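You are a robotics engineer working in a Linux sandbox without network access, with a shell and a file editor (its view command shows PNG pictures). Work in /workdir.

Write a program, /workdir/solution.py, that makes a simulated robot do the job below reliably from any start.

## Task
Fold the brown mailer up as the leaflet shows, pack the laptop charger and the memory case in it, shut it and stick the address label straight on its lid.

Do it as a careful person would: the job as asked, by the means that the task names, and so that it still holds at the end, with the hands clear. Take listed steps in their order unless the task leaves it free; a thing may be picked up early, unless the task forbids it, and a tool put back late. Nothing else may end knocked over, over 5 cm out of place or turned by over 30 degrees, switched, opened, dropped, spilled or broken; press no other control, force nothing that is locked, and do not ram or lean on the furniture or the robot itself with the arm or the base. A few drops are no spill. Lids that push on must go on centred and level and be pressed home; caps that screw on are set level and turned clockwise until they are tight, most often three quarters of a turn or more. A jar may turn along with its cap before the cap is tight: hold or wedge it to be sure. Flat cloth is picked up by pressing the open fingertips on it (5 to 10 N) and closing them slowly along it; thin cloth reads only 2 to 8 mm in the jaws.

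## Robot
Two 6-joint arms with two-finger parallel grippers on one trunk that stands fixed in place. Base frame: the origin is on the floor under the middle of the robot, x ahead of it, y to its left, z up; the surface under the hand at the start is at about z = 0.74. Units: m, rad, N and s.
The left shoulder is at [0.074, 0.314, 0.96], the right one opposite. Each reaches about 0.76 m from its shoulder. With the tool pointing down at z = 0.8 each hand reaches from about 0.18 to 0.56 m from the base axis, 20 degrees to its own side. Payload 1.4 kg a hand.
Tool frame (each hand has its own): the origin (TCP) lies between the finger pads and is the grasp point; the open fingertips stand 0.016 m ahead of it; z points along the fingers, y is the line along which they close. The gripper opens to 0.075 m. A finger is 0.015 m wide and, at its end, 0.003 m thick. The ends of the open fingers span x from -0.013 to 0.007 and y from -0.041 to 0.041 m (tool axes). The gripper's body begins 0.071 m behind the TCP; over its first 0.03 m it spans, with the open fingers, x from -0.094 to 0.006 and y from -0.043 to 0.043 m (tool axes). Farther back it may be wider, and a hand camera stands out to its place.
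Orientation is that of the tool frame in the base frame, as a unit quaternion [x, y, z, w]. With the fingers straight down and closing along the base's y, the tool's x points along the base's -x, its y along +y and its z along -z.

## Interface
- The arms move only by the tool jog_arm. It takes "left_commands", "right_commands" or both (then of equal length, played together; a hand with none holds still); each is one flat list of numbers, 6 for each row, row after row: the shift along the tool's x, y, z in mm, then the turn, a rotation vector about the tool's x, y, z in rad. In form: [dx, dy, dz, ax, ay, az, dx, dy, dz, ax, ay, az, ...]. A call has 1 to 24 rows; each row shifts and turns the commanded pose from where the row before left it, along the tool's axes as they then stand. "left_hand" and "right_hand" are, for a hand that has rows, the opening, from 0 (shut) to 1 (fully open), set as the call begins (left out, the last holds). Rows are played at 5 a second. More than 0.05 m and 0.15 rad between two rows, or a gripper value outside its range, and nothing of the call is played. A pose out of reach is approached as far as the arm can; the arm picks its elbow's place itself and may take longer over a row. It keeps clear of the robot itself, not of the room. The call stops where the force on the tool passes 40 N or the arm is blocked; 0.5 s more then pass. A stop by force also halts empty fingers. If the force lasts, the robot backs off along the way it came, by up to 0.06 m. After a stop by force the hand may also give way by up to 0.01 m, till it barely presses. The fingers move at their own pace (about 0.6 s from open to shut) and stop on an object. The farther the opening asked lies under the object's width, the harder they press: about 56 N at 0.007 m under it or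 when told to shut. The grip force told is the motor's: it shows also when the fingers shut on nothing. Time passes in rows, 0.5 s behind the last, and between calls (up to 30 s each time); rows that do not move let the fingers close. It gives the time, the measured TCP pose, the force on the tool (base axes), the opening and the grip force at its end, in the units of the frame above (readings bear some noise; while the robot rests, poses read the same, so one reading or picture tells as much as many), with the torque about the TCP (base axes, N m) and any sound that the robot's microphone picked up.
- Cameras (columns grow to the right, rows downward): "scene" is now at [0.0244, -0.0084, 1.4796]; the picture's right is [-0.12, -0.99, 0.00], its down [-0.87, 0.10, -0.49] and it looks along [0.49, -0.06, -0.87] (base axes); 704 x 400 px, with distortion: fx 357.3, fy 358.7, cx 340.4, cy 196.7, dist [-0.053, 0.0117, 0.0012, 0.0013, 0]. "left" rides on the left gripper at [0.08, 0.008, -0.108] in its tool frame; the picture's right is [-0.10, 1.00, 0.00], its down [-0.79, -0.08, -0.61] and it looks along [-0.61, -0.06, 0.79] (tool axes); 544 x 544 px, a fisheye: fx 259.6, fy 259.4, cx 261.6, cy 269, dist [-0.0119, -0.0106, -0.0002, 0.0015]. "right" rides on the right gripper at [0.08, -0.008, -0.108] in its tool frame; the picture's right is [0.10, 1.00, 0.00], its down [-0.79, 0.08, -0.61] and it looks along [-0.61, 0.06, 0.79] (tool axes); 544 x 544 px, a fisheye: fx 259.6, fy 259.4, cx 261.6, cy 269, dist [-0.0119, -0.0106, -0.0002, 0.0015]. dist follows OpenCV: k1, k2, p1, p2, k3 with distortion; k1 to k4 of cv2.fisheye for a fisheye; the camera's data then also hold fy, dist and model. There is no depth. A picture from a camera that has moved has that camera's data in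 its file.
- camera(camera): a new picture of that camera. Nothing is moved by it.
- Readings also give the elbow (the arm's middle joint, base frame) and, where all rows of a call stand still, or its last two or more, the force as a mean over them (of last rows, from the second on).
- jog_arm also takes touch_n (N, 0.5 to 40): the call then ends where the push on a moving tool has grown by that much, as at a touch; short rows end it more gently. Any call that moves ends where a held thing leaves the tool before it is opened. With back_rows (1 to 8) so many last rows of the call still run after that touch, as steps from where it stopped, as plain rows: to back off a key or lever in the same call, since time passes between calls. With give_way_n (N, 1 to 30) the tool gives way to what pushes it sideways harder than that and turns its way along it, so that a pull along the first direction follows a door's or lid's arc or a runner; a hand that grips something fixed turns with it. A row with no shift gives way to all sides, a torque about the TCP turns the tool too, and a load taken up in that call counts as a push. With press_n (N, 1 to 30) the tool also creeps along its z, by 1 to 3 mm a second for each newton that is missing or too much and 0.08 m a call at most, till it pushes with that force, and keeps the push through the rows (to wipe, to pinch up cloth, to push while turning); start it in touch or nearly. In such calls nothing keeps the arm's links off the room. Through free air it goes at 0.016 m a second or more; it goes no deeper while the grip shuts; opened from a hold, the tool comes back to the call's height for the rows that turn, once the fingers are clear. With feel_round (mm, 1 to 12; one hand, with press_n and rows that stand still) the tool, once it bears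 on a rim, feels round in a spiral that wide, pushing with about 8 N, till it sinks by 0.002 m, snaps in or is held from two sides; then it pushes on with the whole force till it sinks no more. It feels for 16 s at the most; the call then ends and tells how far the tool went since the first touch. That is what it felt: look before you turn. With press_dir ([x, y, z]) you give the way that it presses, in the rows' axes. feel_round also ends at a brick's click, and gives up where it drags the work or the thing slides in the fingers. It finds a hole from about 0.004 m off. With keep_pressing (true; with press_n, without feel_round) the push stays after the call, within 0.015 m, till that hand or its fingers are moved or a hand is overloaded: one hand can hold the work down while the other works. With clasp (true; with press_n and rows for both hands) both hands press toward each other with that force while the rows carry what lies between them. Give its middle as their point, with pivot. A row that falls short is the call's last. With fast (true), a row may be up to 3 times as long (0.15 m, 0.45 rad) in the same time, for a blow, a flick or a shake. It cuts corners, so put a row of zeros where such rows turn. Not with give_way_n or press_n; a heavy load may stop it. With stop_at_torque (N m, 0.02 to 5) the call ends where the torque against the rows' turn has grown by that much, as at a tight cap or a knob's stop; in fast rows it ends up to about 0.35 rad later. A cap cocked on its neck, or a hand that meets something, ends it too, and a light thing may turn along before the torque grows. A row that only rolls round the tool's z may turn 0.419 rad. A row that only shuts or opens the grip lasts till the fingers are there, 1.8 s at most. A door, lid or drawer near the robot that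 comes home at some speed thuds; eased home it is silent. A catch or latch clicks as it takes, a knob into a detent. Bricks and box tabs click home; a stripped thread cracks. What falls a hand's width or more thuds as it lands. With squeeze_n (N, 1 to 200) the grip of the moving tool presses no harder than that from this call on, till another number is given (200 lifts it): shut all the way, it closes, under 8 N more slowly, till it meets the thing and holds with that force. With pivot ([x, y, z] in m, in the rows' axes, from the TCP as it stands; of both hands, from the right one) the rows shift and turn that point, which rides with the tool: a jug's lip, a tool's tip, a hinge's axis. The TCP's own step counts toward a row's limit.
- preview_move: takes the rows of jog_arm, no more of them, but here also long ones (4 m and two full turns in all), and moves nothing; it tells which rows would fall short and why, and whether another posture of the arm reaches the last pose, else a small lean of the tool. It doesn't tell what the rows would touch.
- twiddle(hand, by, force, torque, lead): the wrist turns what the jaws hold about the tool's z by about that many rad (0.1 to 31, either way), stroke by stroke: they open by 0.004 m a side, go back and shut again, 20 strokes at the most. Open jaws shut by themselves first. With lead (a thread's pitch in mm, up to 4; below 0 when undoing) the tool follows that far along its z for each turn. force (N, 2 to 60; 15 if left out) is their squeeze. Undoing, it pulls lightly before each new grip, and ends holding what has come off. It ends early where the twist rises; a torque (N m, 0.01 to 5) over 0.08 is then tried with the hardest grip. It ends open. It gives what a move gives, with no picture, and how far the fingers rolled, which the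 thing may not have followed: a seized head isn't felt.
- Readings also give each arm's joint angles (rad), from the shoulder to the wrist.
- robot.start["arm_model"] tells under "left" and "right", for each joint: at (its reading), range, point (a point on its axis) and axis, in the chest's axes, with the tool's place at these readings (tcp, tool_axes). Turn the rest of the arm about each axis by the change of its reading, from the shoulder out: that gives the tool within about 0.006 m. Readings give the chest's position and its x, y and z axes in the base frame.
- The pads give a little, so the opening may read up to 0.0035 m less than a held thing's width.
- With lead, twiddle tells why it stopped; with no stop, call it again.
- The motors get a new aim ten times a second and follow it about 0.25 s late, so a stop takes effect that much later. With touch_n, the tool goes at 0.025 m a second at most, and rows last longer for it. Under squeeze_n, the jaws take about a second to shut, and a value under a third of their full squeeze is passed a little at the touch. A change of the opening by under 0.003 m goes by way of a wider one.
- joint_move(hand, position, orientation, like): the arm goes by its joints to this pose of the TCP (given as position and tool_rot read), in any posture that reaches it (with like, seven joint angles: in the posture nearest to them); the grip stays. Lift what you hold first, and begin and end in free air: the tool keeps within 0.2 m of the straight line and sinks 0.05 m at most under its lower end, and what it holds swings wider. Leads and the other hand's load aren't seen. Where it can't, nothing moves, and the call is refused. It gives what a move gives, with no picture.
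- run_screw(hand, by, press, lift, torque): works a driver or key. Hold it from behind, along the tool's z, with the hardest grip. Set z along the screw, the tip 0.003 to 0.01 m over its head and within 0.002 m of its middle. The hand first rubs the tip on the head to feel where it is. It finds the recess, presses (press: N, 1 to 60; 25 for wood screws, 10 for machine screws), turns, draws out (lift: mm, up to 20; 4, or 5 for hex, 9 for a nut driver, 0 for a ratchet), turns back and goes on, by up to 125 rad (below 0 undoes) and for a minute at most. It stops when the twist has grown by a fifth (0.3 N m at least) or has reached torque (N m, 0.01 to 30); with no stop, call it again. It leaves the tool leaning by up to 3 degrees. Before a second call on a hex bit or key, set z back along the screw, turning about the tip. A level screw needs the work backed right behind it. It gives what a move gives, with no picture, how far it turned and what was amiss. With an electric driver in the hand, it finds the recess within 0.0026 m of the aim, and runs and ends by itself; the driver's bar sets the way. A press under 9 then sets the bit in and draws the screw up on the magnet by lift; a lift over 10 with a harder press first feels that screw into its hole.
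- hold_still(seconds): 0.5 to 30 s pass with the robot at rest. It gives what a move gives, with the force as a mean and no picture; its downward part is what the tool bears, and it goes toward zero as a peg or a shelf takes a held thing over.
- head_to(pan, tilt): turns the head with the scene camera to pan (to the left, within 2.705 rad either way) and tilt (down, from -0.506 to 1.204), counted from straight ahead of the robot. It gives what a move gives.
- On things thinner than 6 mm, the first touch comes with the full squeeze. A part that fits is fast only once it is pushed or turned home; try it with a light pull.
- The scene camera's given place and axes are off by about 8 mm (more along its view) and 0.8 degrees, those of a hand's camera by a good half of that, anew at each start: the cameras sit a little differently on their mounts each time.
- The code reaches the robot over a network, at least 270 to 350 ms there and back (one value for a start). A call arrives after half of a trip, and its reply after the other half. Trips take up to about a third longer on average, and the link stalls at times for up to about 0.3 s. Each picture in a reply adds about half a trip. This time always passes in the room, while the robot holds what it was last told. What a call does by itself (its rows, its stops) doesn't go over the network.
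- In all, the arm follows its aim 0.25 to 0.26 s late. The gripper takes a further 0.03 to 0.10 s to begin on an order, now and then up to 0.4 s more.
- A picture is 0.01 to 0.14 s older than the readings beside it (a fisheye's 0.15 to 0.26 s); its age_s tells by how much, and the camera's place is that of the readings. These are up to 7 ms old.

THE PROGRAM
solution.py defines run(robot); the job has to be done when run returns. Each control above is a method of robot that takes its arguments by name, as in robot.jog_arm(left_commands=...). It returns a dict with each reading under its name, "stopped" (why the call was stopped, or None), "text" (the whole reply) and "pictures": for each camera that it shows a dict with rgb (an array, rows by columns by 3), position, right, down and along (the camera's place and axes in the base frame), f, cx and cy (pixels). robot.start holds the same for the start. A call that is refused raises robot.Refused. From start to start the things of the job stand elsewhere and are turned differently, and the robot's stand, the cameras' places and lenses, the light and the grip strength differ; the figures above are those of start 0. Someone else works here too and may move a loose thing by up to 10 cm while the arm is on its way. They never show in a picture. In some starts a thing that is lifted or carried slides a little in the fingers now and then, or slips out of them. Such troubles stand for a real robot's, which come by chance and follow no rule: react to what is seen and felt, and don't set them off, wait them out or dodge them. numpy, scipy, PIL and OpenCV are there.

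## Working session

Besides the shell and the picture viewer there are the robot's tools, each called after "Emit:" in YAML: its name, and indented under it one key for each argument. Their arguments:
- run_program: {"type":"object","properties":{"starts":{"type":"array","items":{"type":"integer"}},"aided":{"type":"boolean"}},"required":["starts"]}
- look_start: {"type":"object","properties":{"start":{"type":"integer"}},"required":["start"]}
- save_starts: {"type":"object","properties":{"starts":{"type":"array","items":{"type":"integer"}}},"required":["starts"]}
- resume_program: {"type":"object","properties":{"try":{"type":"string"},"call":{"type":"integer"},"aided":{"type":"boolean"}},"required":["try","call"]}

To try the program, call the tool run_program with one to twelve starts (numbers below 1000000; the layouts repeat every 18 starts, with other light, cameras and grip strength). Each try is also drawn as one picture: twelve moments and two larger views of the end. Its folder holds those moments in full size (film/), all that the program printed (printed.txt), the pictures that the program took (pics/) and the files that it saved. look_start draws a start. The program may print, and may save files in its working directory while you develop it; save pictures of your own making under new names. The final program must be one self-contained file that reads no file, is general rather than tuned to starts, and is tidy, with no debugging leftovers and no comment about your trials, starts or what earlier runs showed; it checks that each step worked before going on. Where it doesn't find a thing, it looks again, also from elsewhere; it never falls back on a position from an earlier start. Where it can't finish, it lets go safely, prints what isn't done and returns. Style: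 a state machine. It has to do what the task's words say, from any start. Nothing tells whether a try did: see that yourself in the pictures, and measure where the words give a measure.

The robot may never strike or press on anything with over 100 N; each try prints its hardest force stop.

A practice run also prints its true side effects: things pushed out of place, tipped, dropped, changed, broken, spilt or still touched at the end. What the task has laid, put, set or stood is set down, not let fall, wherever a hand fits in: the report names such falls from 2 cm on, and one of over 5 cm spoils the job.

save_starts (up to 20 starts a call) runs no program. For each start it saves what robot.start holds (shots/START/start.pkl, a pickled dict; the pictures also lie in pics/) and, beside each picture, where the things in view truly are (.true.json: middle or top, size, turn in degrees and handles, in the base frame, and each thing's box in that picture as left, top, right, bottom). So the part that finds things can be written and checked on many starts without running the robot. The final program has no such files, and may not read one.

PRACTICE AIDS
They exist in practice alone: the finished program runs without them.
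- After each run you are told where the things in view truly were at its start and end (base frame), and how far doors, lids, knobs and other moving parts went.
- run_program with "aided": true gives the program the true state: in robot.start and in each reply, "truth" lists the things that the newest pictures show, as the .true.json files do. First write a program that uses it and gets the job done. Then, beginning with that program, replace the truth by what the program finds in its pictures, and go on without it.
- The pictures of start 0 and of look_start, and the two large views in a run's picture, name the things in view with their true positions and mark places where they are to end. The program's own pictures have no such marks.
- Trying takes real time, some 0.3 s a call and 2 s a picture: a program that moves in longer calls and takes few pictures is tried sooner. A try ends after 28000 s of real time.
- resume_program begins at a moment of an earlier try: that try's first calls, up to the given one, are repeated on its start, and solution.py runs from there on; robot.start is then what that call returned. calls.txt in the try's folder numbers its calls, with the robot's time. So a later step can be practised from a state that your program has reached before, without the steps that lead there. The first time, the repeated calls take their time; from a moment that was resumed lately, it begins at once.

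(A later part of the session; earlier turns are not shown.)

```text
Stopped: raising the front wall does not succeed. Not done: raising the front wall; turning the ears in; rolling the side walls; packing the charger and the memory case; folding the tuck flap; folding the lid's wings; shutting; taking the label; sticking the label on; rubbing the label down.

start 24: the program ran to its end; ended at 1136 s after 448 calls; force stops 0; side effects: none; picture: runs/074_start24/film.png
truly, at the start (base frame, m): brown mailer middle [0.33, 0.011, 0.741], turned -59.0 degrees; laptop charger middle [0.321, 0.405, 0.751], turned -98.0 degrees; brown mailer inside top [0.333, 0.013, 0.743], turned -59.0 degrees; memory case middle [0.512, 0.415, 0.748], turned -2.0 degrees; address label middle [0.458, -0.285, 0.815], turned -122.0 degrees; brown mailer right front ear middle [0.314, -0.142, 0.741], turned to -0.0 degrees (shut 90.0, open 0.0); brown mailer right outer wall middle [0.397, -0.101, 0.741], turned to 0.0 degrees (shut 90.0, open 0.0); brown mailer front wall middle [0.25, -0.037, 0.741], turned to 0.0 degrees (shut 90.0, open 0.0); brown mailer right wall top middle [0.415, -0.131, 0.741], turned to 0.0 degrees (shut 90.0, open 0.0); brown mailer left inner wall middle [0.227, 0.181, 0.741], turned to 0.0 degrees (shut 90.0, open 0.0); brown mailer left back ear middle [0.345, 0.163, 0.741], turned to 0.0 degrees (shut 90.0, open 0.0); brown mailer left wall top middle [0.245, 0.152, 0.741], turned to 0.0 degrees (shut 90.0, open 0.0); brown mailer right inner wall middle [0.433, -0.16, 0.741], turned to 0.0 degrees (shut 90.0, open 0.0); brown mailer left outer wall middle [0.263, 0.122, 0.741], turned to 0.0 degrees (shut 90.0, open 0.0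); brown mailer right back ear middle [0.472, -0.047, 0.741], turned to 0.0 degrees (shut 90.0, open 0.0); brown mailer left lid wing middle [0.432, 0.201, 0.741], turned to 0.0 degrees (shut 90.0, open 0.0)
truly, at the end (base frame, m): brown mailer middle [0.313, 0.056, 0.741], turned -97.0 degrees; laptop charger middle [0.331, 0.073, 0.754], turned 84.0 degrees; brown mailer inside top [0.317, 0.055, 0.743], turned -97.0 degrees; memory case middle [0.28, 0.029, 0.751], turned -96.0 degrees; address label middle [0.458, -0.285, 0.815], turned -122.0 degrees; new keyboard middle [0.36, -0.515, 0.751], turned 0.0 degrees; red plug middle [0.219, 0.565, 0.745], turned -90.0 degrees; red lead middle [0.37, 0.565, 0.743]; brown mailer left lid wing middle [0.406, 0.155, 0.864], turned to 12.8 degrees (shut 90.0, open 0.0); label feeder middle [0.48, -0.299, 0.777], turned -122.0 degrees; brown mailer left wall top middle [0.325, 0.15, 0.805], turned to 80.9 degrees (shut 90.0, open 0.0); retaining cap middle [0.381, -0.646, 0.767], turned -90.0 degrees; brown mailer left front ear middle [0.288, 0.155, 0.774], turned to 89.5 degrees (shut 90.0, open 0.0); brown mailer left outer wall middle [0.326, 0.154, 0.773], turned to 89.6 degrees (shut 90.0, open 0.0); brown mailer left inner wall middle [0.325, 0.147, 0.775], turned to 98.4 degrees (shut 90.0, open 0.0); yellow plug middle [0.218, 0.675, 0.746], turned -90.0 degrees
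truly, parts that move: brown mailer right front ear turns from 90 (shut) to 0 (open) degrees: -0 at the start, -11.2 to 162.8 on the way, 89.5 at the end; brown mailer right outer wall turns from 90 (shut) to 0 (open) degrees: 0 at the start, -0.1 to 90.8 on the way, 89.6 at the end; brown mailer front wall turns from 90 (shut) to 0 (open) degrees: 0 at the start, 0 to 140.2 on the way, 84.6 at the end; brown mailer right wall top turns from 90 (shut) to 0 (open) degrees: 0 at the start, 0 to 80.2 on the way, 78.7 at the end; brown mailer left inner wall turns from 90 (shut) to 0 (open) degrees: 0 at the start, 0 to 124.2 on the way, 98.4 at the end; brown mailer left back ear turns from 90 (shut) to 0 (open) degrees: 0 at the start, -13.4 to 150.5 on the way, 89.5 at the end; brown mailer left wall top turns from 90 (shut) to 0 (open) degrees: 0 at the start, -1.4 to 82.6 on the way, 80.9 at the end; brown mailer right inner wall turns from 90 (shut) to 0 (open) degrees: 0 at the start, 0 to 132.7 on the way, 100.6 at the end
Stopped: folding the tuck flap does not succeed. Not done: folding the tuck flap; folding the lid's wings; shutting; taking the label; sticking the label on; rubbing the label down.

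start 25: the program ran to its end; ended at 840 s after 305 calls; force stops 0; side effects: none; picture: runs/074_start25/film.png
truly, at the start (base frame, m): brown mailer middle [0.314, -0.12, 0.741], turned -119.0 degrees; laptop charger middle [0.405, 0.26, 0.751], turned 109.0 degrees; brown mailer inside top [0.317, -0.122, 0.743], turned -119.0 degrees; memory case middle [0.301, 0.26, 0.748], turned 20.0 degrees; address label middle [0.322, -0.479, 0.815], turned -105.0 degrees; brown mailer left front ear middle [0.293, 0.031, 0.741], turned to -0.0 degrees (shut 90.0, open 0.0); brown mailer left inner wall middle [0.41, 0.054, 0.741], turned to 0.0 degrees (shut 90.0, open 0.0); brown mailer left wall top middle [0.393, 0.024, 0.741], turned to 0.0 degrees (shut 90.0, open 0.0); brown mailer left outer wall middle [0.376, -0.007, 0.741], turned to 0.0 degrees (shut 90.0, open 0.0); brown mailer right outer wall middle [0.251, -0.234, 0.741], turned to 0.0 degrees (shut 90.0, open 0.0); brown mailer right wall top middle [0.234, -0.265, 0.741], turned to 0.0 degrees (shut 90.0, open 0.0); brown mailer right front ear middle [0.174, -0.183, 0.741], turned to -0.0 degrees (shut 90.0, open 0.0); brown mailer front wall middle [0.232, -0.075, 0.741], turned to 0.0 degrees (shut 90.0, open 0.0); brown mailer right back ear middle [0.335, -0.272, 0.741], turned to 0.0 degrees (shut 90.0, open 0.0); brown mailer back wall middle [0.395, -0.165, 0.741], turned to -0.0 degrees (shut 90.0, open 0.0); brown mailer left back ear middle [0.453, -0.058, 0.741], turned to 0.0 degrees (shut 90.0, open 0.0)
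truly, at the end (base frame, m): brown mailer middle [0.341, -0.001, 0.741], turned -94.0 degrees; laptop charger middle [0.48, 0.276, 0.751], turned 112.0 degrees; brown mailer inside top [0.345, -0.002, 0.743], turned -94.0 degrees; memory case middle [0.287, 0.313, 0.748], turned -90.0 degrees; address label middle [0.322, -0.479, 0.815], turned -105.0 degrees; label feeder middle [0.347, -0.486, 0.777], turned -105.0 degrees; red plug middle [0.219, 0.415, 0.745], turned -90.0 degrees; red lead middle [0.37, 0.415, 0.743]; yellow plug middle [0.218, 0.525, 0.746], turned -90.0 degrees; yellow lead middle [0.37, 0.525, 0.743]; orange plug middle [0.22, 0.58, 0.744], turned -90.0 degrees; orange lead middle [0.37, 0.578, 0.743]; brown mailer right inner wall middle [0.327, -0.199, 0.75], turned to 15.9 degrees (shut 90.0, open 0.0); brown mailer left inner wall middle [0.356, 0.196, 0.75], turned to 15.2 degrees (shut 90.0, open 0.0); red plug middle [0.522, 0.415, 0.745], turned -90.0 degrees; new keyboard middle [0.36, -0.665, 0.751], turned 0.0 degrees
truly, parts that move: brown mailer left front ear turns from 90 (shut) to 0 (open) degrees: -0 at the start, -0 to -0 on the way, -0 at the end; brown mailer left inner wall turns from 90 (shut) to 0 (open) degrees: 0 at the start, 0 to 41.4 on the way, 15.2 at the end; brown mailer left wall top turns from 90 (shut) to 0 (open) degrees: 0 at the start, -1.1 to 1 on the way, 0.2 at the end; brown mailer left outer wall turns from 90 (shut) to 0 (open) degrees: 0 at the start, -0.1 to 0.4 on the way, 0.3 at the end; brown mailer right outer wall turns from 90 (shut) to 0 (open) degrees: 0 at the start, -0.1 to 0.2 on the way, 0.1 at the end; brown mailer right wall top turns from 90 (shut) to 0 (open) degrees: 0 at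 the start, -1.2 to 1.6 on the way, 0.2 at the end; brown mailer right front ear turns from 90 (shut) to 0 (open) degrees: -0 at the start, -0 to 0.1 on the way, -0 at the end; brown mailer front wall turns from 90 (shut) to 0 (open) degrees: 0 at the start, 0 to 86.3 on the way, 72 at the end
Stopped: raising the front wall does not succeed. Not done: raising the front wall; turning the ears in; rolling the side walls; packing the charger and the memory case; folding the tuck flap; folding the lid's wings; shutting; taking the label; sticking the label on; rubbing the label down; w; f.

start 26: the program ran to its end; ended at 947 s after 337 calls; force stops 0; side effects: none; picture: runs/074_start26/film.png
truly, at the start (base frame, m): brown mailer middle [0.374, -0.097, 0.741], turned -117.0 degrees; laptop charger middle [0.419, 0.242, 0.751], turned -92.0 degrees; brown mailer inside top [0.377, -0.099, 0.743], turned -117.0 degrees; memory case middle [0.614, 0.098, 0.748], turned -122.0 degrees; address label middle [0.533, -0.454, 0.815], turned -59.0 degrees; brown mailer right back ear middle [0.4, -0.247, 0.741], turned to 0.0 degrees (shut 90.0, open 0.0); brown mailer right wall top middle [0.299, -0.243, 0.741], turned to 0.0 degrees (shut 90.0, open 0.0); brown mailer right inner wall middle [0.283, -0.274, 0.741], turned to 0.0 degrees (shut 90.0, open 0.0); brown mailer right outer wall middle [0.314, -0.212, 0.741], turned to 0.0 degrees (shut 90.0, open 0.0); brown mailer right lid wing middle [0.488, -0.279, 0.741], turned to 0.0 degrees (shut 90.0, open 0.0); red plug middle [0.319, 0.415, 0.745], turned -90.0 degrees; brown mailer back wall middle [0.457, -0.139, 0.741], turned to -0.0 degrees (shut 90.0, open 0.0); yellow plug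 middle [0.318, 0.525, 0.746], turned -90.0 degrees; brown mailer right front ear middle [0.236, -0.164, 0.741], turned to -0.0 degrees (shut 90.0, open 0.0); brown mailer lid middle [0.538, -0.181, 0.741], turned to -0.0 degrees (shut 90.0, open 0.0); orange plug middle [0.32, 0.58, 0.744], turned -90.0 degrees
truly, at the end (base frame, m): brown mailer middle [0.355, -0.006, 0.741], turned -97.0 degrees; laptop charger middle [0.282, 0.307, 0.751], turned 90.0 degrees; brown mailer inside top [0.359, -0.006, 0.743], turned -97.0 degrees; memory case middle [0.463, 0.275, 0.748], turned -78.0 degrees; address label middle [0.533, -0.454, 0.815], turned -59.0 degrees; red plug middle [0.319, 0.415, 0.745], turned -90.0 degrees; yellow plug middle [0.318, 0.525, 0.746], turned -90.0 degrees; orange plug middle [0.32, 0.58, 0.744], turned -90.0 degrees; red lead middle [0.47, 0.415, 0.743]; brown mailer right inner wall middle [0.33, -0.202, 0.75], turned to 15.9 degrees (shut 90.0, open 0.0); yellow lead middle [0.47, 0.525, 0.743]; brown mailer left inner wall middle [0.379, 0.191, 0.75], turned to 15.8 degrees (shut 90.0, open 0.0); label feeder middle [0.555, -0.441, 0.777], turned -59.0 degrees; orange lead middle [0.47, 0.578, 0.743]; brown mailer right wall top middle [0.334, -0.169, 0.742], turned to 0.1 degrees (shut 90.0, open 0.0); brown mailer right lid wing middle [0.454, -0.129, 0.853], turned to 0.1 degrees (shut 90.0, open 0.0)
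truly, parts that move: brown mailer right back ear turns from 90 (shut) to 0 (open) degrees: 0 at the start, -0.9 to 0.2 on the way, -0.6 at the end; brown mailer right wall top turns from 90 (shut) to 0 (open) degrees: 0 at the start, -1.2 to 3.6 on the way, 0.1 at the end; brown mailer right inner wall turns from 90 (shut) to 0 (open) degrees: 0 at the start, -0.3 to 42.8 on the way, 15.9 at the end; brown mailer right outer wall turns from 90 (shut) to 0 (open) degrees: 0 at the start, -0.3 to 0.9 on the way, 0.1 at the end; brown mailer right lid wing turns from 90 (shut) to 0 (open) degrees: 0 at the start, 0 to 0.1 on the way, 0.1 at the end; brown mailer back wall turns from 90 (shut) to 0 (open) degrees: -0 at the start, -0.1 to 141.3 on the way, 68.6 at the end; brown mailer right front ear turns from 90 (shut) to 0 (open) degrees: -0 at the start, -0.1 to -0 on the way, -0.1 at the end; brown mailer lid turns from 90 (shut) to 0 (open) degrees: -0 at the start, -21.7 to 7.2 on the way, -8.7 at the end
Stopped: raising the front wall does not succeed. Not done: raising the front wall; turning the ears in; rolling the side walls; packing the charger and the memory case; folding the tuck flap; folding the lid's wings; shutting; taking the label; sticking the label on; rubbing the label down.

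start 28: the program ran to its end; ended at 934 s after 339 calls; force stops 0; side effects: none; picture: runs/074_start28/film.png
truly, at the start (base frame, m): brown mailer middle [0.312, 0.046, 0.741], turned -92.0 degrees; laptop charger middle [0.317, 0.352, 0.751], turned 79.0 degrees; brown mailer inside top [0.316, 0.046, 0.743], turned -92.0 degrees; memory case middle [0.615, 0.363, 0.748], turned -148.0 degrees; address label middle [0.524, -0.251, 0.815], turned -73.0 degrees; brown mailer right outer wall middle [0.308, -0.084, 0.741], turned to 0.0 degrees (shut 90.0, open 0.0); brown mailer left inner wall middle [0.319, 0.245, 0.741], turned to 0.0 degrees (shut 90.0, open 0.0); brown mailer right front ear middle [0.217, -0.074, 0.741], turned to -0.0 degrees (shut 90.0, open 0.0); brown mailer front wall middle [0.22, 0.049, 0.741], turned to 0.0 degrees (shut 90.0, open 0.0); brown mailer right wall top middle [0.307, -0.119, 0.741], turned to 0.0 degrees (shut 90.0, open 0.0); brown mailer left wall top middle [0.318, 0.211, 0.741], turned to 0.0 degrees (shut 90.0, open 0.0); brown mailer right inner wall middle [0.306, -0.153, 0.741], turned to 0.0 degrees (shut 90.0, open 0.0); brown mailer left outer wall middle [0.316, 0.176, 0.741], turned to 0.0 degrees (shut 90.0, open 0.0); brown mailer right back ear middle [0.4, -0.079, 0.741], turned to 0.0 degrees (shut 90.0, open 0.0); brown mailer back wall middle [0.406, 0.043, 0.741], turned to -0.0 degrees (shut 90.0, open 0.0); brown mailer left back ear middle [0.408, 0.165, 0.741], turned to 0.0 degrees (shut 90.0, open 0.0)
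truly, at the end (base frame, m): brown mailer middle [0.354, 0.04, 0.742], turned -93.0 degrees; laptop charger middle [0.281, 0.351, 0.751], turned -90.0 degrees; brown mailer inside top [0.358, 0.04, 0.743], turned -93.0 degrees; memory case middle [0.468, 0.319, 0.748], turned 105.0 degrees; address label middle [0.524, -0.251, 0.815], turned -73.0 degrees; red plug middle [0.269, 0.565, 0.745], turned -90.0 degrees; new keyboard middle [0.41, -0.515, 0.751], turned 0.0 degrees; brown mailer left inner wall middle [0.363, 0.238, 0.75], turned to 15.4 degrees (shut 90.0, open 0.0); red lead middle [0.42, 0.565, 0.743]; brown mailer left wall top middle [0.361, 0.205, 0.742], turned to 0.2 degrees (shut 90.0, open 0.0); brown mailer left front ear middle [0.27, 0.166, 0.753], turned to -0.0 degrees (shut 90.0, open 0.0); brown mailer left lid wing middle [0.456, 0.144, 0.861], turned to 25.6 degrees (shut 90.0, open 0.0); retaining cap middle [0.431, -0.646, 0.767], turned -90.0 degrees; yellow plug middle [0.268, 0.675, 0.746], turned -90.0 degrees; brown mailer right inner wall middle [0.345, -0.158, 0.749], turned to 14.4 degrees (shut 90.0, open 0.0); brown mailer left outer wall middle [0.36, 0.17, 0.742], turned to -0.0 degrees (shut 90.0, open 0.0)
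truly, parts that move: brown mailer right outer wall turns from 90 (shut) to 0 (open) degrees: 0 at the start, -0.1 to 0.5 on the way, 0.1 at the end; brown mailer left inner wall turns from 90 (shut) to 0 (open) degrees: 0 at the start, -0.1 to 40.3 on the way, 15.4 at the end; brown mailer right front ear turns from 90 (shut) to 0 (open) degrees: -0 at the start, -0.1 to -0 on the way, -0.1 at the end; brown mailer front wall turns from 90 (shut) to 0 (open) degrees: 0 at the start, 0 to 50.5 on the way, 30.3 at the end; brown mailer right wall top turns from 90 (shut) to 0 (open) degrees: 0 at the start, -2.3 to 1.1 on the way, 0.2 at the end; brown mailer left wall top turns from 90 (shut) to 0 (open) degrees: 0 at the start, -1.2 to 4.5 on the way, 0.2 at the end; brown mailer right inner wall turns from 90 (shut) to 0 (open) degrees: 0 at the start, 0 to 43 on the way, 14.4 at the end; brown mailer left outer wall turns from 90 (shut) to 0 (open) degrees: 0 at the start, -0.2 to 0.3 on the way, -0 at the end
Stopped: raising the front wall does not succeed. Not done: raising the front wall; turning the ears in; rolling the side walls; packing the charger and the memory case; folding the tuck flap; folding the lid's wings; shutting; taking the label; sticking the label on; rubbing the label down.

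start 30: the program ran to its end; ended at 908 s after 320 calls; force stops 0; side effects: none; picture: runs/074_start30/film.png
truly, at the start (base frame, m): brown mailer middle [0.325, -0.125, 0.741], turned -83.0 degrees; laptop charger middle [0.367, 0.224, 0.751], turned 43.0 degrees; brown mailer inside top [0.329, -0.125, 0.743], turned -83.0 degrees; memory case middle [0.615, 0.172, 0.748], turned 120.0 degrees; address label middle [0.413, -0.418, 0.815], turned -85.0 degrees; brown mailer left inner wall middle [0.302, 0.072, 0.741], turned to 0.0 degrees (shut 90.0, open 0.0); brown mailer right outer wall middle [0.341, -0.255, 0.741], turned to 0.0 degrees (shut 90.0, open 0.0); brown mailer left wall top middle [0.306, 0.038, 0.741], turned to 0.0 degrees (shut 90.0, open 0.0); brown mailer right wall top middle [0.345, -0.289, 0.741], turned to 0.0 degrees (shut 90.0, open 0.0); brown mailer right front ear middle [0.249, -0.258, 0.741], turned to -0.0 degrees (shut 90.0, open 0.0); brown mailer left outer wall middle [0.31, 0.004, 0.741], turned to 0.0 degrees (shut 90.0, open 0.0); brown mailer right back ear middle [0.431, -0.236, 0.741], turned to 0.0 degrees (shut 90.0, open 0.0); brown mailer right inner wall middle [0.349, -0.323, 0.741], turned to 0.0 degrees (shut 90.0, open 0.0); brown mailer left back ear middle [0.402, 0.007, 0.741], turned to 0.0 degrees (shut 90.0, open 0.0); brown mailer front wall middle [0.233, -0.136, 0.741], turned to 0.0 degrees (shut 90.0, open 0.0); brown mailer back wall middle [0.418, -0.114, 0.741], turned to -0.0 degrees (shut 90.0, open 0.0)
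truly, at the end (base frame, m): brown mailer middle [0.362, 0.0, 0.741], turned -99.0 degrees; laptop charger middle [0.264, 0.332, 0.751], turned -107.0 degrees; brown mailer inside top [0.366, 0.0, 0.743], turned -99.0 degrees; memory case middle [0.452, 0.279, 0.748], turned 90.0 degrees; address label middle [0.413, -0.418, 0.815], turned -85.0 degrees; red plug middle [0.269, 0.415, 0.745], turned -90.0 degrees; yellow plug middle [0.268, 0.525, 0.746], turned -90.0 degrees; label feeder middle [0.438, -0.415, 0.777], turned -85.0 degrees; red lead middle [0.42, 0.415, 0.743]; orange plug middle [0.27, 0.58, 0.744], turned -90.0 degrees; yellow lead middle [0.42, 0.525, 0.743]; orange lead middle [0.42, 0.578, 0.743]; brown mailer right inner wall middle [0.33, -0.195, 0.751], turned to 16.7 degrees (shut 90.0, open 0.0); brown mailer left inner wall middle [0.393, 0.196, 0.75], turned to 15.5 degrees (shut 90.0, open 0.0); brown mailer right lid wing middle [0.452, -0.126, 0.856], turned to 0.1 degrees (shut 90.0, open 0.0); brown mailer right wall top middle [0.336, -0.163, 0.742], turned to 0.3 degrees (shut 90.0, open 0.0)
truly, parts that move: brown mailer left inner wall turns from 90 (shut) to 0 (open) degrees: 0 at the start, 0 to 40.2 on the way, 15.5 at the end; brown mailer right outer wall turns from 90 (shut) to 0 (open) degrees: 0 at the start, -0.2 to 0.5 on the way, 0.2 at the end; brown mailer left wall top turns from 90 (shut) to 0 (open) degrees: 0 at the start, 0 to 5.7 on the way, 0.2 at the end; brown mailer right wall top turns from 90 (shut) to 0 (open) degrees: 0 at the start, -1.2 to 1.1 on the way, 0.3 at the end; brown mailer right front ear turns from 90 (shut) to 0 (open) degrees: -0 at the start, -0.1 to -0 on the way, -0.1 at the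 end; brown mailer left outer wall turns from 90 (shut) to 0 (open) degrees: 0 at the start, -0.2 to 0.5 on the way, 0 at the end; brown mailer right back ear turns from 90 (shut) to 0 (open) degrees: 0 at the start, -0.9 to 0.3 on the way, -0.7 at the end; brown mailer right inner wall turns from 90 (shut) to 0 (open) degrees: 0 at the start, 0 to 44 on the way, 16.7 at the end
Stopped: raising the front wall does not succeed. Not done: raising the front wall; turning the ears in; rolling the side walls; packing the charger and the memory case; folding the tuck flap; folding the lid's wings; shutting; taking the label; sticking the label on; rubbing the label down.

start 31: the program ran to its end; ended at 941 s after 342 calls; force stops 0; side effects: none; picture: runs/074_start31/film.png
truly, at the start (base frame, m): brown mailer middle [0.391, 0.05, 0.741], turned -77.0 degrees; laptop charger middle [0.37, 0.407, 0.751], turned 101.0 degrees; brown mailer inside top [0.395, 0.051, 0.743], turned -77.0 degrees; memory case middle [0.533, 0.315, 0.748], turned -70.0 degrees; address label middle [0.536, -0.323, 0.815], turned -64.0 degrees; brown mailer right front ear middle [0.328, -0.089, 0.741], turned to -0.0 degrees (shut 90.0, open 0.0); brown mailer front wall middle [0.3, 0.03, 0.741], turned to 0.0 degrees (shut 90.0, open 0.0); brown mailer right outer wall middle [0.419, -0.077, 0.741], turned to 0.0 degrees (shut 90.0, open 0.0); brown mailer right wall top middle [0.427, -0.111, 0.741], turned to 0.0 degrees (shut 90.0, open 0.0); brown mailer right inner wall middle [0.435, -0.144, 0.741], turned to 0.0 degrees (shut 90.0, open 0.0); brown mailer left inner wall middle [0.347, 0.245, 0.741], turned to 0.0 degrees (shut 90.0, open 0.0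); brown mailer left wall top middle [0.354, 0.211, 0.741], turned to 0.0 degrees (shut 90.0, open 0.0); brown mailer left front ear middle [0.274, 0.149, 0.741], turned to -0.0 degrees (shut 90.0, open 0.0); brown mailer left outer wall middle [0.362, 0.177, 0.741], turned to 0.0 degrees (shut 90.0, open 0.0); brown mailer right back ear middle [0.507, -0.049, 0.741], turned to 0.0 degrees (shut 90.0, open 0.0); brown mailer left back ear middle [0.453, 0.19, 0.741], turned to 0.0 degrees (shut 90.0, open 0.0)
truly, at the end (base frame, m): brown mailer middle [0.386, 0.014, 0.742], turned -97.0 degrees; laptop charger middle [0.283, 0.309, 0.751], turned 90.0 degrees; brown mailer inside top [0.39, 0.013, 0.743], turned -97.0 degrees; memory case middle [0.469, 0.276, 0.748], turned -75.0 degrees; address label middle [0.536, -0.323, 0.815], turned -64.0 degrees; red plug middle [0.319, 0.565, 0.745], turned -90.0 degrees; new keyboard middle [0.46, -0.515, 0.751], turned 0.0 degrees; red lead middle [0.47, 0.565, 0.743]; brown mailer left inner wall middle [0.41, 0.21, 0.75], turned to 16.2 degrees (shut 90.0, open 0.0); brown mailer right inner wall middle [0.363, -0.183, 0.75], turned to 15.9 degrees (shut 90.0, open 0.0); yellow plug middle [0.318, 0.675, 0.746], turned -90.0 degrees; brown mailer left front ear middle [0.313, 0.145, 0.756], turned to -0.1 degrees (shut 90.0, open 0.0); brown mailer left wall top middle [0.406, 0.177, 0.742], turned to 0.2 degrees (shut 90.0, open 0.0); label feeder middle [0.56, -0.311, 0.777], turned -64.0 degrees; brown mailer right wall top middle [0.367, -0.15, 0.742], turned to 0.2 degrees (shut 90.0, open 0.0); retaining cap middle [0.481, -0.646, 0.767], turned -90.0 degrees
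truly, parts that move: brown mailer right front ear turns from 90 (shut) to 0 (open) degrees: -0 at the start, -0.1 to -0 on the way, -0.1 at the end; brown mailer front wall turns from 90 (shut) to 0 (open) degrees: 0 at the start, 0 to 59.2 on the way, 29.1 at the end; brown mailer right outer wall turns from 90 (shut) to 0 (open) degrees: 0 at the start, -0.2 to 0.4 on the way, -0 at the end; brown mailer right wall top turns from 90 (shut) to 0 (open) degrees: 0 at the start, 0 to 5 on the way, 0.2 at the end; brown mailer right inner wall turns from 90 (shut) to 0 (open) degrees: 0 at the start, 0 to 41.3 on the way, 15.9 at the end; brown mailer left inner wall turns from 90 (shut) to 0 (open) degrees: 0 at the start, 0 to 43.2 on the way, 16.2 at the end; brown mailer left wall top turns from 90 (shut) to 0 (open) degrees: 0 at the start, -1.2 to 1 on the way, 0.2 at the end; brown mailer left front ear turns from 90 (shut) to 0 (open) degrees: -0 at the start, -0.1 to 0.1 on the way, -0.1 at the end
Stopped: raising the front wall does not succeed. Not done: raising the front wall; turning the ears in; rolling the side walls; packing the charger and the memory case; folding the tuck flap; folding the lid's wings; shutting; taking the label; sticking the label on; rubbing the label down.

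start 33: the program ran to its end; ended at 859 s after 304 calls; force stops 0; side effects: none; picture: runs/074_start33/film.png
truly, at the start (base frame, m): brown mailer middle [0.346, -0.087, 0.741], turned -104.0 degrees; laptop charger middle [0.339, 0.267, 0.751], turned -154.0 degrees; brown mailer inside top [0.35, -0.088, 0.743], turned -104.0 degrees; memory case middle [0.3, 0.357, 0.748], turned 176.0 degrees; address label middle [0.425, -0.426, 0.815], turned -72.0 degrees; brown mailer right outer wall middle [0.315, -0.213, 0.741], turned to 0.0 degrees (shut 90.0, open 0.0); brown mailer left front ear middle [0.286, 0.054, 0.741], turned to -0.0 degrees (shut 90.0, open 0.0); brown mailer left inner wall middle [0.394, 0.106, 0.741], turned to 0.0 degrees (shut 90.0, open 0.0); brown mailer left wall top middle [0.386, 0.073, 0.741], turned to 0.0 degrees (shut 90.0, open 0.0); brown mailer right back ear middle [0.406, -0.228, 0.741], turned to 0.0 degrees (shut 90.0, open 0.0); brown mailer right wall top middle [0.307, -0.247, 0.741], turned to 0.0 degrees (shut 90.0, open 0.0); brown mailer left outer wall middle [0.377, 0.039, 0.741], turned to 0.0 degrees (shut 90.0, open 0.0); brown mailer right inner wall middle [0.299, -0.281, 0.741], turned to 0.0 degrees (shut 90.0, open 0.0); brown mailer back wall middle [0.437, -0.109, 0.741], turned to -0.0 degrees (shut 90.0, open 0.0); brown mailer right front ear middle [0.228, -0.184, 0.741], turned to -0.0 degrees (shut 90.0, open 0.0); brown mailer front wall middle [0.256, -0.065, 0.741], turned to 0.0 degrees (shut 90.0, open 0.0)
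truly, at the end (base frame, m): brown mailer middle [0.35, -0.001, 0.741], turned -100.0 degrees; laptop charger middle [0.47, 0.273, 0.751], turned 104.0 degrees; brown mailer inside top [0.354, -0.002, 0.743], turned -100.0 degrees; memory case middle [0.283, 0.311, 0.748], turned 89.0 degrees; address label middle [0.425, -0.426, 0.815], turned -72.0 degrees; red plug middle [0.269, 0.465, 0.745], turned -90.0 degrees; label feeder middle [0.45, -0.417, 0.777], turned -72.0 degrees; red lead middle [0.42, 0.465, 0.743]; yellow plug middle [0.268, 0.575, 0.746], turned -90.0 degrees; yellow lead middle [0.42, 0.575, 0.743]; orange plug middle [0.27, 0.63, 0.744], turned -90.0 degrees; brown mailer right inner wall middle [0.316, -0.194, 0.754], turned to 24.1 degrees (shut 90.0, open 0.0); new keyboard middle [0.41, -0.615, 0.751], turned 0.0 degrees; brown mailer left inner wall middle [0.385, 0.194, 0.75], turned to 15.3 degrees (shut 90.0, open 0.0); orange lead middle [0.42, 0.628, 0.743]; brown mailer right lid wing middle [0.444, -0.13, 0.853], turned to 0.1 degrees (shut 90.0, open 0.0)
truly, parts that move: brown mailer right outer wall turns from 90 (shut) to 0 (open) degrees: 0 at the start, -0.1 to 0.7 on the way, 0 at the end; brown mailer left front ear turns from 90 (shut) to 0 (open) degrees: -0 at the start, -0 to 0.3 on the way, 0.1 at the end; brown mailer left inner wall turns from 90 (shut) to 0 (open) degrees: 0 at the start, 0 to 42.7 on the way, 15.3 at the end; brown mailer left wall top turns from 90 (shut) to 0 (open) degrees: 0 at the start, -2 to 0.9 on the way, 0.2 at the end; brown mailer right back ear turns from 90 (shut) to 0 (open) degrees: 0 at the start, -0.9 to 0.1 on the way, -0.6 at the end; brown mailer right wall top turns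 from 90 (shut) to 0 (open) degrees: 0 at the start, -1.3 to 1.6 on the way, 0 at the end; brown mailer left outer wall turns from 90 (shut) to 0 (open) degrees: 0 at the start, -0.1 to 0.7 on the way, 0.2 at the end; brown mailer right inner wall turns from 90 (shut) to 0 (open) degrees: 0 at the start, 0 to 59.2 on the way, 24.1 at the end
Stopped: raising the front wall does not succeed. Not done: raising the front wall; turning the ears in; rolling the side walls; packing the charger and the memory case; folding the tuck flap; folding the lid's wings; shutting; taking the label; sticking the label on; rubbing the label down; w; f.

start 34: the program ran to its end; ended at 903 s after 318 calls; force stops 0; side effects: none; picture: runs/074_start34/film.png
truly, at the start (base frame, m): brown mailer middle [0.334, -0.023, 0.741], turned -93.0 degrees; laptop charger middle [0.292, 0.352, 0.751], turned -82.0 degrees; brown mailer inside top [0.338, -0.023, 0.743], turned -93.0 degrees; memory case middle [0.493, 0.331, 0.748], turned -21.0 degrees; address label middle [0.476, -0.287, 0.815], turned -76.0 degrees; brown mailer left inner wall middle [0.345, 0.176, 0.741], turned to 0.0 degrees (shut 90.0, open 0.0); brown mailer right outer wall middle [0.327, -0.153, 0.741], turned to 0.0 degrees (shut 90.0, open 0.0); brown mailer left wall top middle [0.343, 0.142, 0.741], turned to 0.0 degrees (shut 90.0, open 0.0); brown mailer front wall middle [0.241, -0.018, 0.741], turned to 0.0 degrees (shut 90.0, open 0.0); brown mailer right front ear middle [0.236, -0.14, 0.741], turned to -0.0 degrees (shut 90.0, open 0.0); brown mailer right wall top middle [0.325, -0.187, 0.741], turned to 0.0 degrees (shut 90.0, open 0.0); brown mailer right back ear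 middle [0.419, -0.15, 0.741], turned to 0.0 degrees (shut 90.0, open 0.0); brown mailer back wall middle [0.427, -0.028, 0.741], turned to -0.0 degrees (shut 90.0, open 0.0); brown mailer left outer wall middle [0.341, 0.107, 0.741], turned to 0.0 degrees (shut 90.0, open 0.0); brown mailer right inner wall middle [0.323, -0.222, 0.741], turned to 0.0 degrees (shut 90.0, open 0.0); brown mailer left front ear middle [0.249, 0.104, 0.741], turned to -0.0 degrees (shut 90.0, open 0.0)
truly, at the end (base frame, m): brown mailer middle [0.388, 0.039, 0.742], turned -99.0 degrees; laptop charger middle [0.292, 0.352, 0.751], turned -82.0 degrees; brown mailer inside top [0.392, 0.038, 0.743], turned -99.0 degrees; memory case middle [0.457, 0.305, 0.748], turned -87.0 degrees; address label middle [0.476, -0.287, 0.815], turned -76.0 degrees; red plug middle [0.269, 0.515, 0.745], turned -90.0 degrees; red lead middle [0.42, 0.515, 0.743]; new keyboard middle [0.41, -0.565, 0.751], turned 0.0 degrees; yellow plug middle [0.268, 0.625, 0.746], turned -90.0 degrees; brown mailer left inner wall middle [0.419, 0.234, 0.751], turned to 16.4 degrees (shut 90.0, open 0.0); label feeder middle [0.501, -0.281, 0.777], turned -76.0 degrees; brown mailer left front ear middle [0.32, 0.173, 0.755], turned to -0.1 degrees (shut 90.0, open 0.0); yellow lead middle [0.42, 0.625, 0.743]; brown mailer left wall top middle [0.414, 0.201, 0.742], turned to 0.4 degrees (shut 90.0, open 0.0); orange plug middle [0.27, 0.68, 0.744], turned -90.0 degrees; brown mailer right inner wall middle [0.358, -0.157, 0.75], turned to 16.4 degrees (shut 90.0, open 0.0)
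truly, parts that move: brown mailer left inner wall turns from 90 (shut) to 0 (open) degrees: 0 at the start, 0 to 42.8 on the way, 16.4 at the end; brown mailer right outer wall turns from 90 (shut) to 0 (open) degrees: 0 at the start, -0.2 to 0.7 on the way, 0 at the end; brown mailer left wall top turns from 90 (shut) to 0 (open) degrees: 0 at the start, -1.3 to 0.8 on the way, 0.4 at the end; brown mailer front wall turns from 90 (shut) to 0 (open) degrees: 0 at the start, 0 to 53.1 on the way, 28 at the end; brown mailer right front ear turns from 90 (shut) to 0 (open) degrees: -0 at the start, -0.1 to -0 on the way, -0.1 at the end; brown mailer right wall top turns from 90 (shut) to 0 (open) degrees: 0 at the start, -1.4 to 1.2 on the way, 0.3 at the end; brown mailer right back ear turns from 90 (shut) to 0 (open) degrees: 0 at the start, -0.9 to 0.1 on the way, -0.7 at the end; brown mailer back wall turns from 90 (shut) to 0 (open) degrees: -0 at the start, -0.1 to 140.2 on the way, 70.8 at the end
Stopped: raising the front wall does not succeed. Not done: raising the front wall; turning the ears in; rolling the side walls; packing the charger and the memory case; folding the tuck flap; folding the lid's wings; shutting; taking the label; sticking the label on; rubbing the label down.

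start 35: the program ran to its end; ended at 821 s after 288 calls; force stops 0; side effects: none; picture: runs/074_start35/film.png
truly, at the start (base frame, m): brown mailer middle [0.356, -0.06, 0.741], turned -108.0 degrees; laptop charger middle [0.618, 0.205, 0.751], turned -58.0 degrees; brown mailer inside top [0.359, -0.061, 0.743], turned -108.0 degrees; memory case middle [0.37, 0.271, 0.748], turned -109.0 degrees; address label middle [0.496, -0.39, 0.815], turned -64.0 degrees; brown mailer left inner wall middle [0.418, 0.129, 0.741], turned to 0.0 degrees (shut 90.0, open 0.0); brown mailer left wall top middle [0.407, 0.097, 0.741], turned to 0.0 degrees (shut 90.0, open 0.0); brown mailer left front ear middle [0.307, 0.085, 0.741], turned to -0.0 degrees (shut 90.0, open 0.0); brown mailer left outer wall middle [0.396, 0.064, 0.741], turned to 0.0 degrees (shut 90.0, open 0.0); brown mailer right outer wall middle [0.315, -0.183, 0.741], turned to 0.0 degrees (shut 90.0, open 0.0); brown mailer right front ear middle [0.23, -0.147, 0.741], turned to -0.0 degrees (shut 90.0, open 0.0); brown mailer right wall top middle [0.304, -0.216, 0.741], turned to 0.0 degrees (shut 90.0, open 0.0); brown mailer front wall middle [0.268, -0.03, 0.741], turned to 0.0 degrees (shut 90.0, open 0.0); brown mailer right inner wall middle [0.293, -0.249, 0.741], turned to 0.0 degrees (shut 90.0, open 0.0); brown mailer right back ear middle [0.404, -0.205, 0.741], turned to 0.0 degrees (shut 90.0, open 0.0); brown mailer back wall middle [0.444, -0.089, 0.741], turned to -0.0 degrees (shut 90.0, open 0.0)
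truly, at the end (base frame, m): brown mailer middle [0.348, 0.003, 0.741], turned -92.0 degrees; laptop charger middle [0.462, 0.275, 0.751], turned -83.0 degrees; brown mailer inside top [0.352, 0.003, 0.743], turned -92.0 degrees; memory case middle [0.283, 0.309, 0.748], turned 90.0 degrees; address label middle [0.496, -0.39, 0.815], turned -64.0 degrees; red plug middle [0.269, 0.465, 0.745], turned -90.0 degrees; red lead middle [0.42, 0.465, 0.743]; yellow plug middle [0.268, 0.575, 0.746], turned -90.0 degrees; yellow lead middle [0.42, 0.575, 0.743]; label feeder middle [0.519, -0.379, 0.777], turned -64.0 degrees; orange plug middle [0.27, 0.63, 0.744], turned -90.0 degrees; brown mailer left inner wall middle [0.355, 0.201, 0.75], turned to 14.6 degrees (shut 90.0, open 0.0); brown mailer right inner wall middle [0.34, -0.195, 0.75], turned to 16.1 degrees (shut 90.0, open 0.0); new keyboard middle [0.41, -0.615, 0.751], turned 0.0 degrees; orange lead middle [0.42, 0.628, 0.743]; brown mailer left wall top middle [0.354, 0.167, 0.742], turned to 0.3 degrees (shut 90.0, open 0.0)
truly, parts that move: brown mailer left inner wall turns from 90 (shut) to 0 (open) degrees: 0 at the start, -0.3 to 41.4 on the way, 14.6 at the end; brown mailer left wall top turns from 90 (shut) to 0 (open) degrees: 0 at the start, -2 to 2.6 on the way, 0.3 at the end; brown mailer left front ear turns from 90 (shut) to 0 (open) degrees: -0 at the start, -0 to 0.1 on the way, 0 at the end; brown mailer left outer wall turns from 90 (shut) to 0 (open) degrees: 0 at the start, -0.1 to 0.5 on the way, 0 at the end; brown mailer right outer wall turns from 90 (shut) to 0 (open) degrees: 0 at the start, -0.1 to 0.5 on the way, 0 at the end; brown mailer right front ear turns from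 90 (shut) to 0 (open) degrees: -0 at the start, -0 to -0 on the way, -0 at the end; brown mailer right wall top turns from 90 (shut) to 0 (open) degrees: 0 at the start, -1.4 to 1 on the way, 0 at the end; brown mailer front wall turns from 90 (shut) to 0 (open) degrees: 0 at the start, 0 to 110.4 on the way, 100.9 at the end
Stopped: raising the front wall does not succeed. Not done: raising the front wall; turning the ears in; rolling the side walls; packing the charger and the memory case; folding the tuck flap; folding the lid's wings; shutting; taking the label; sticking the label on; rubbing the label down; w; f.
```

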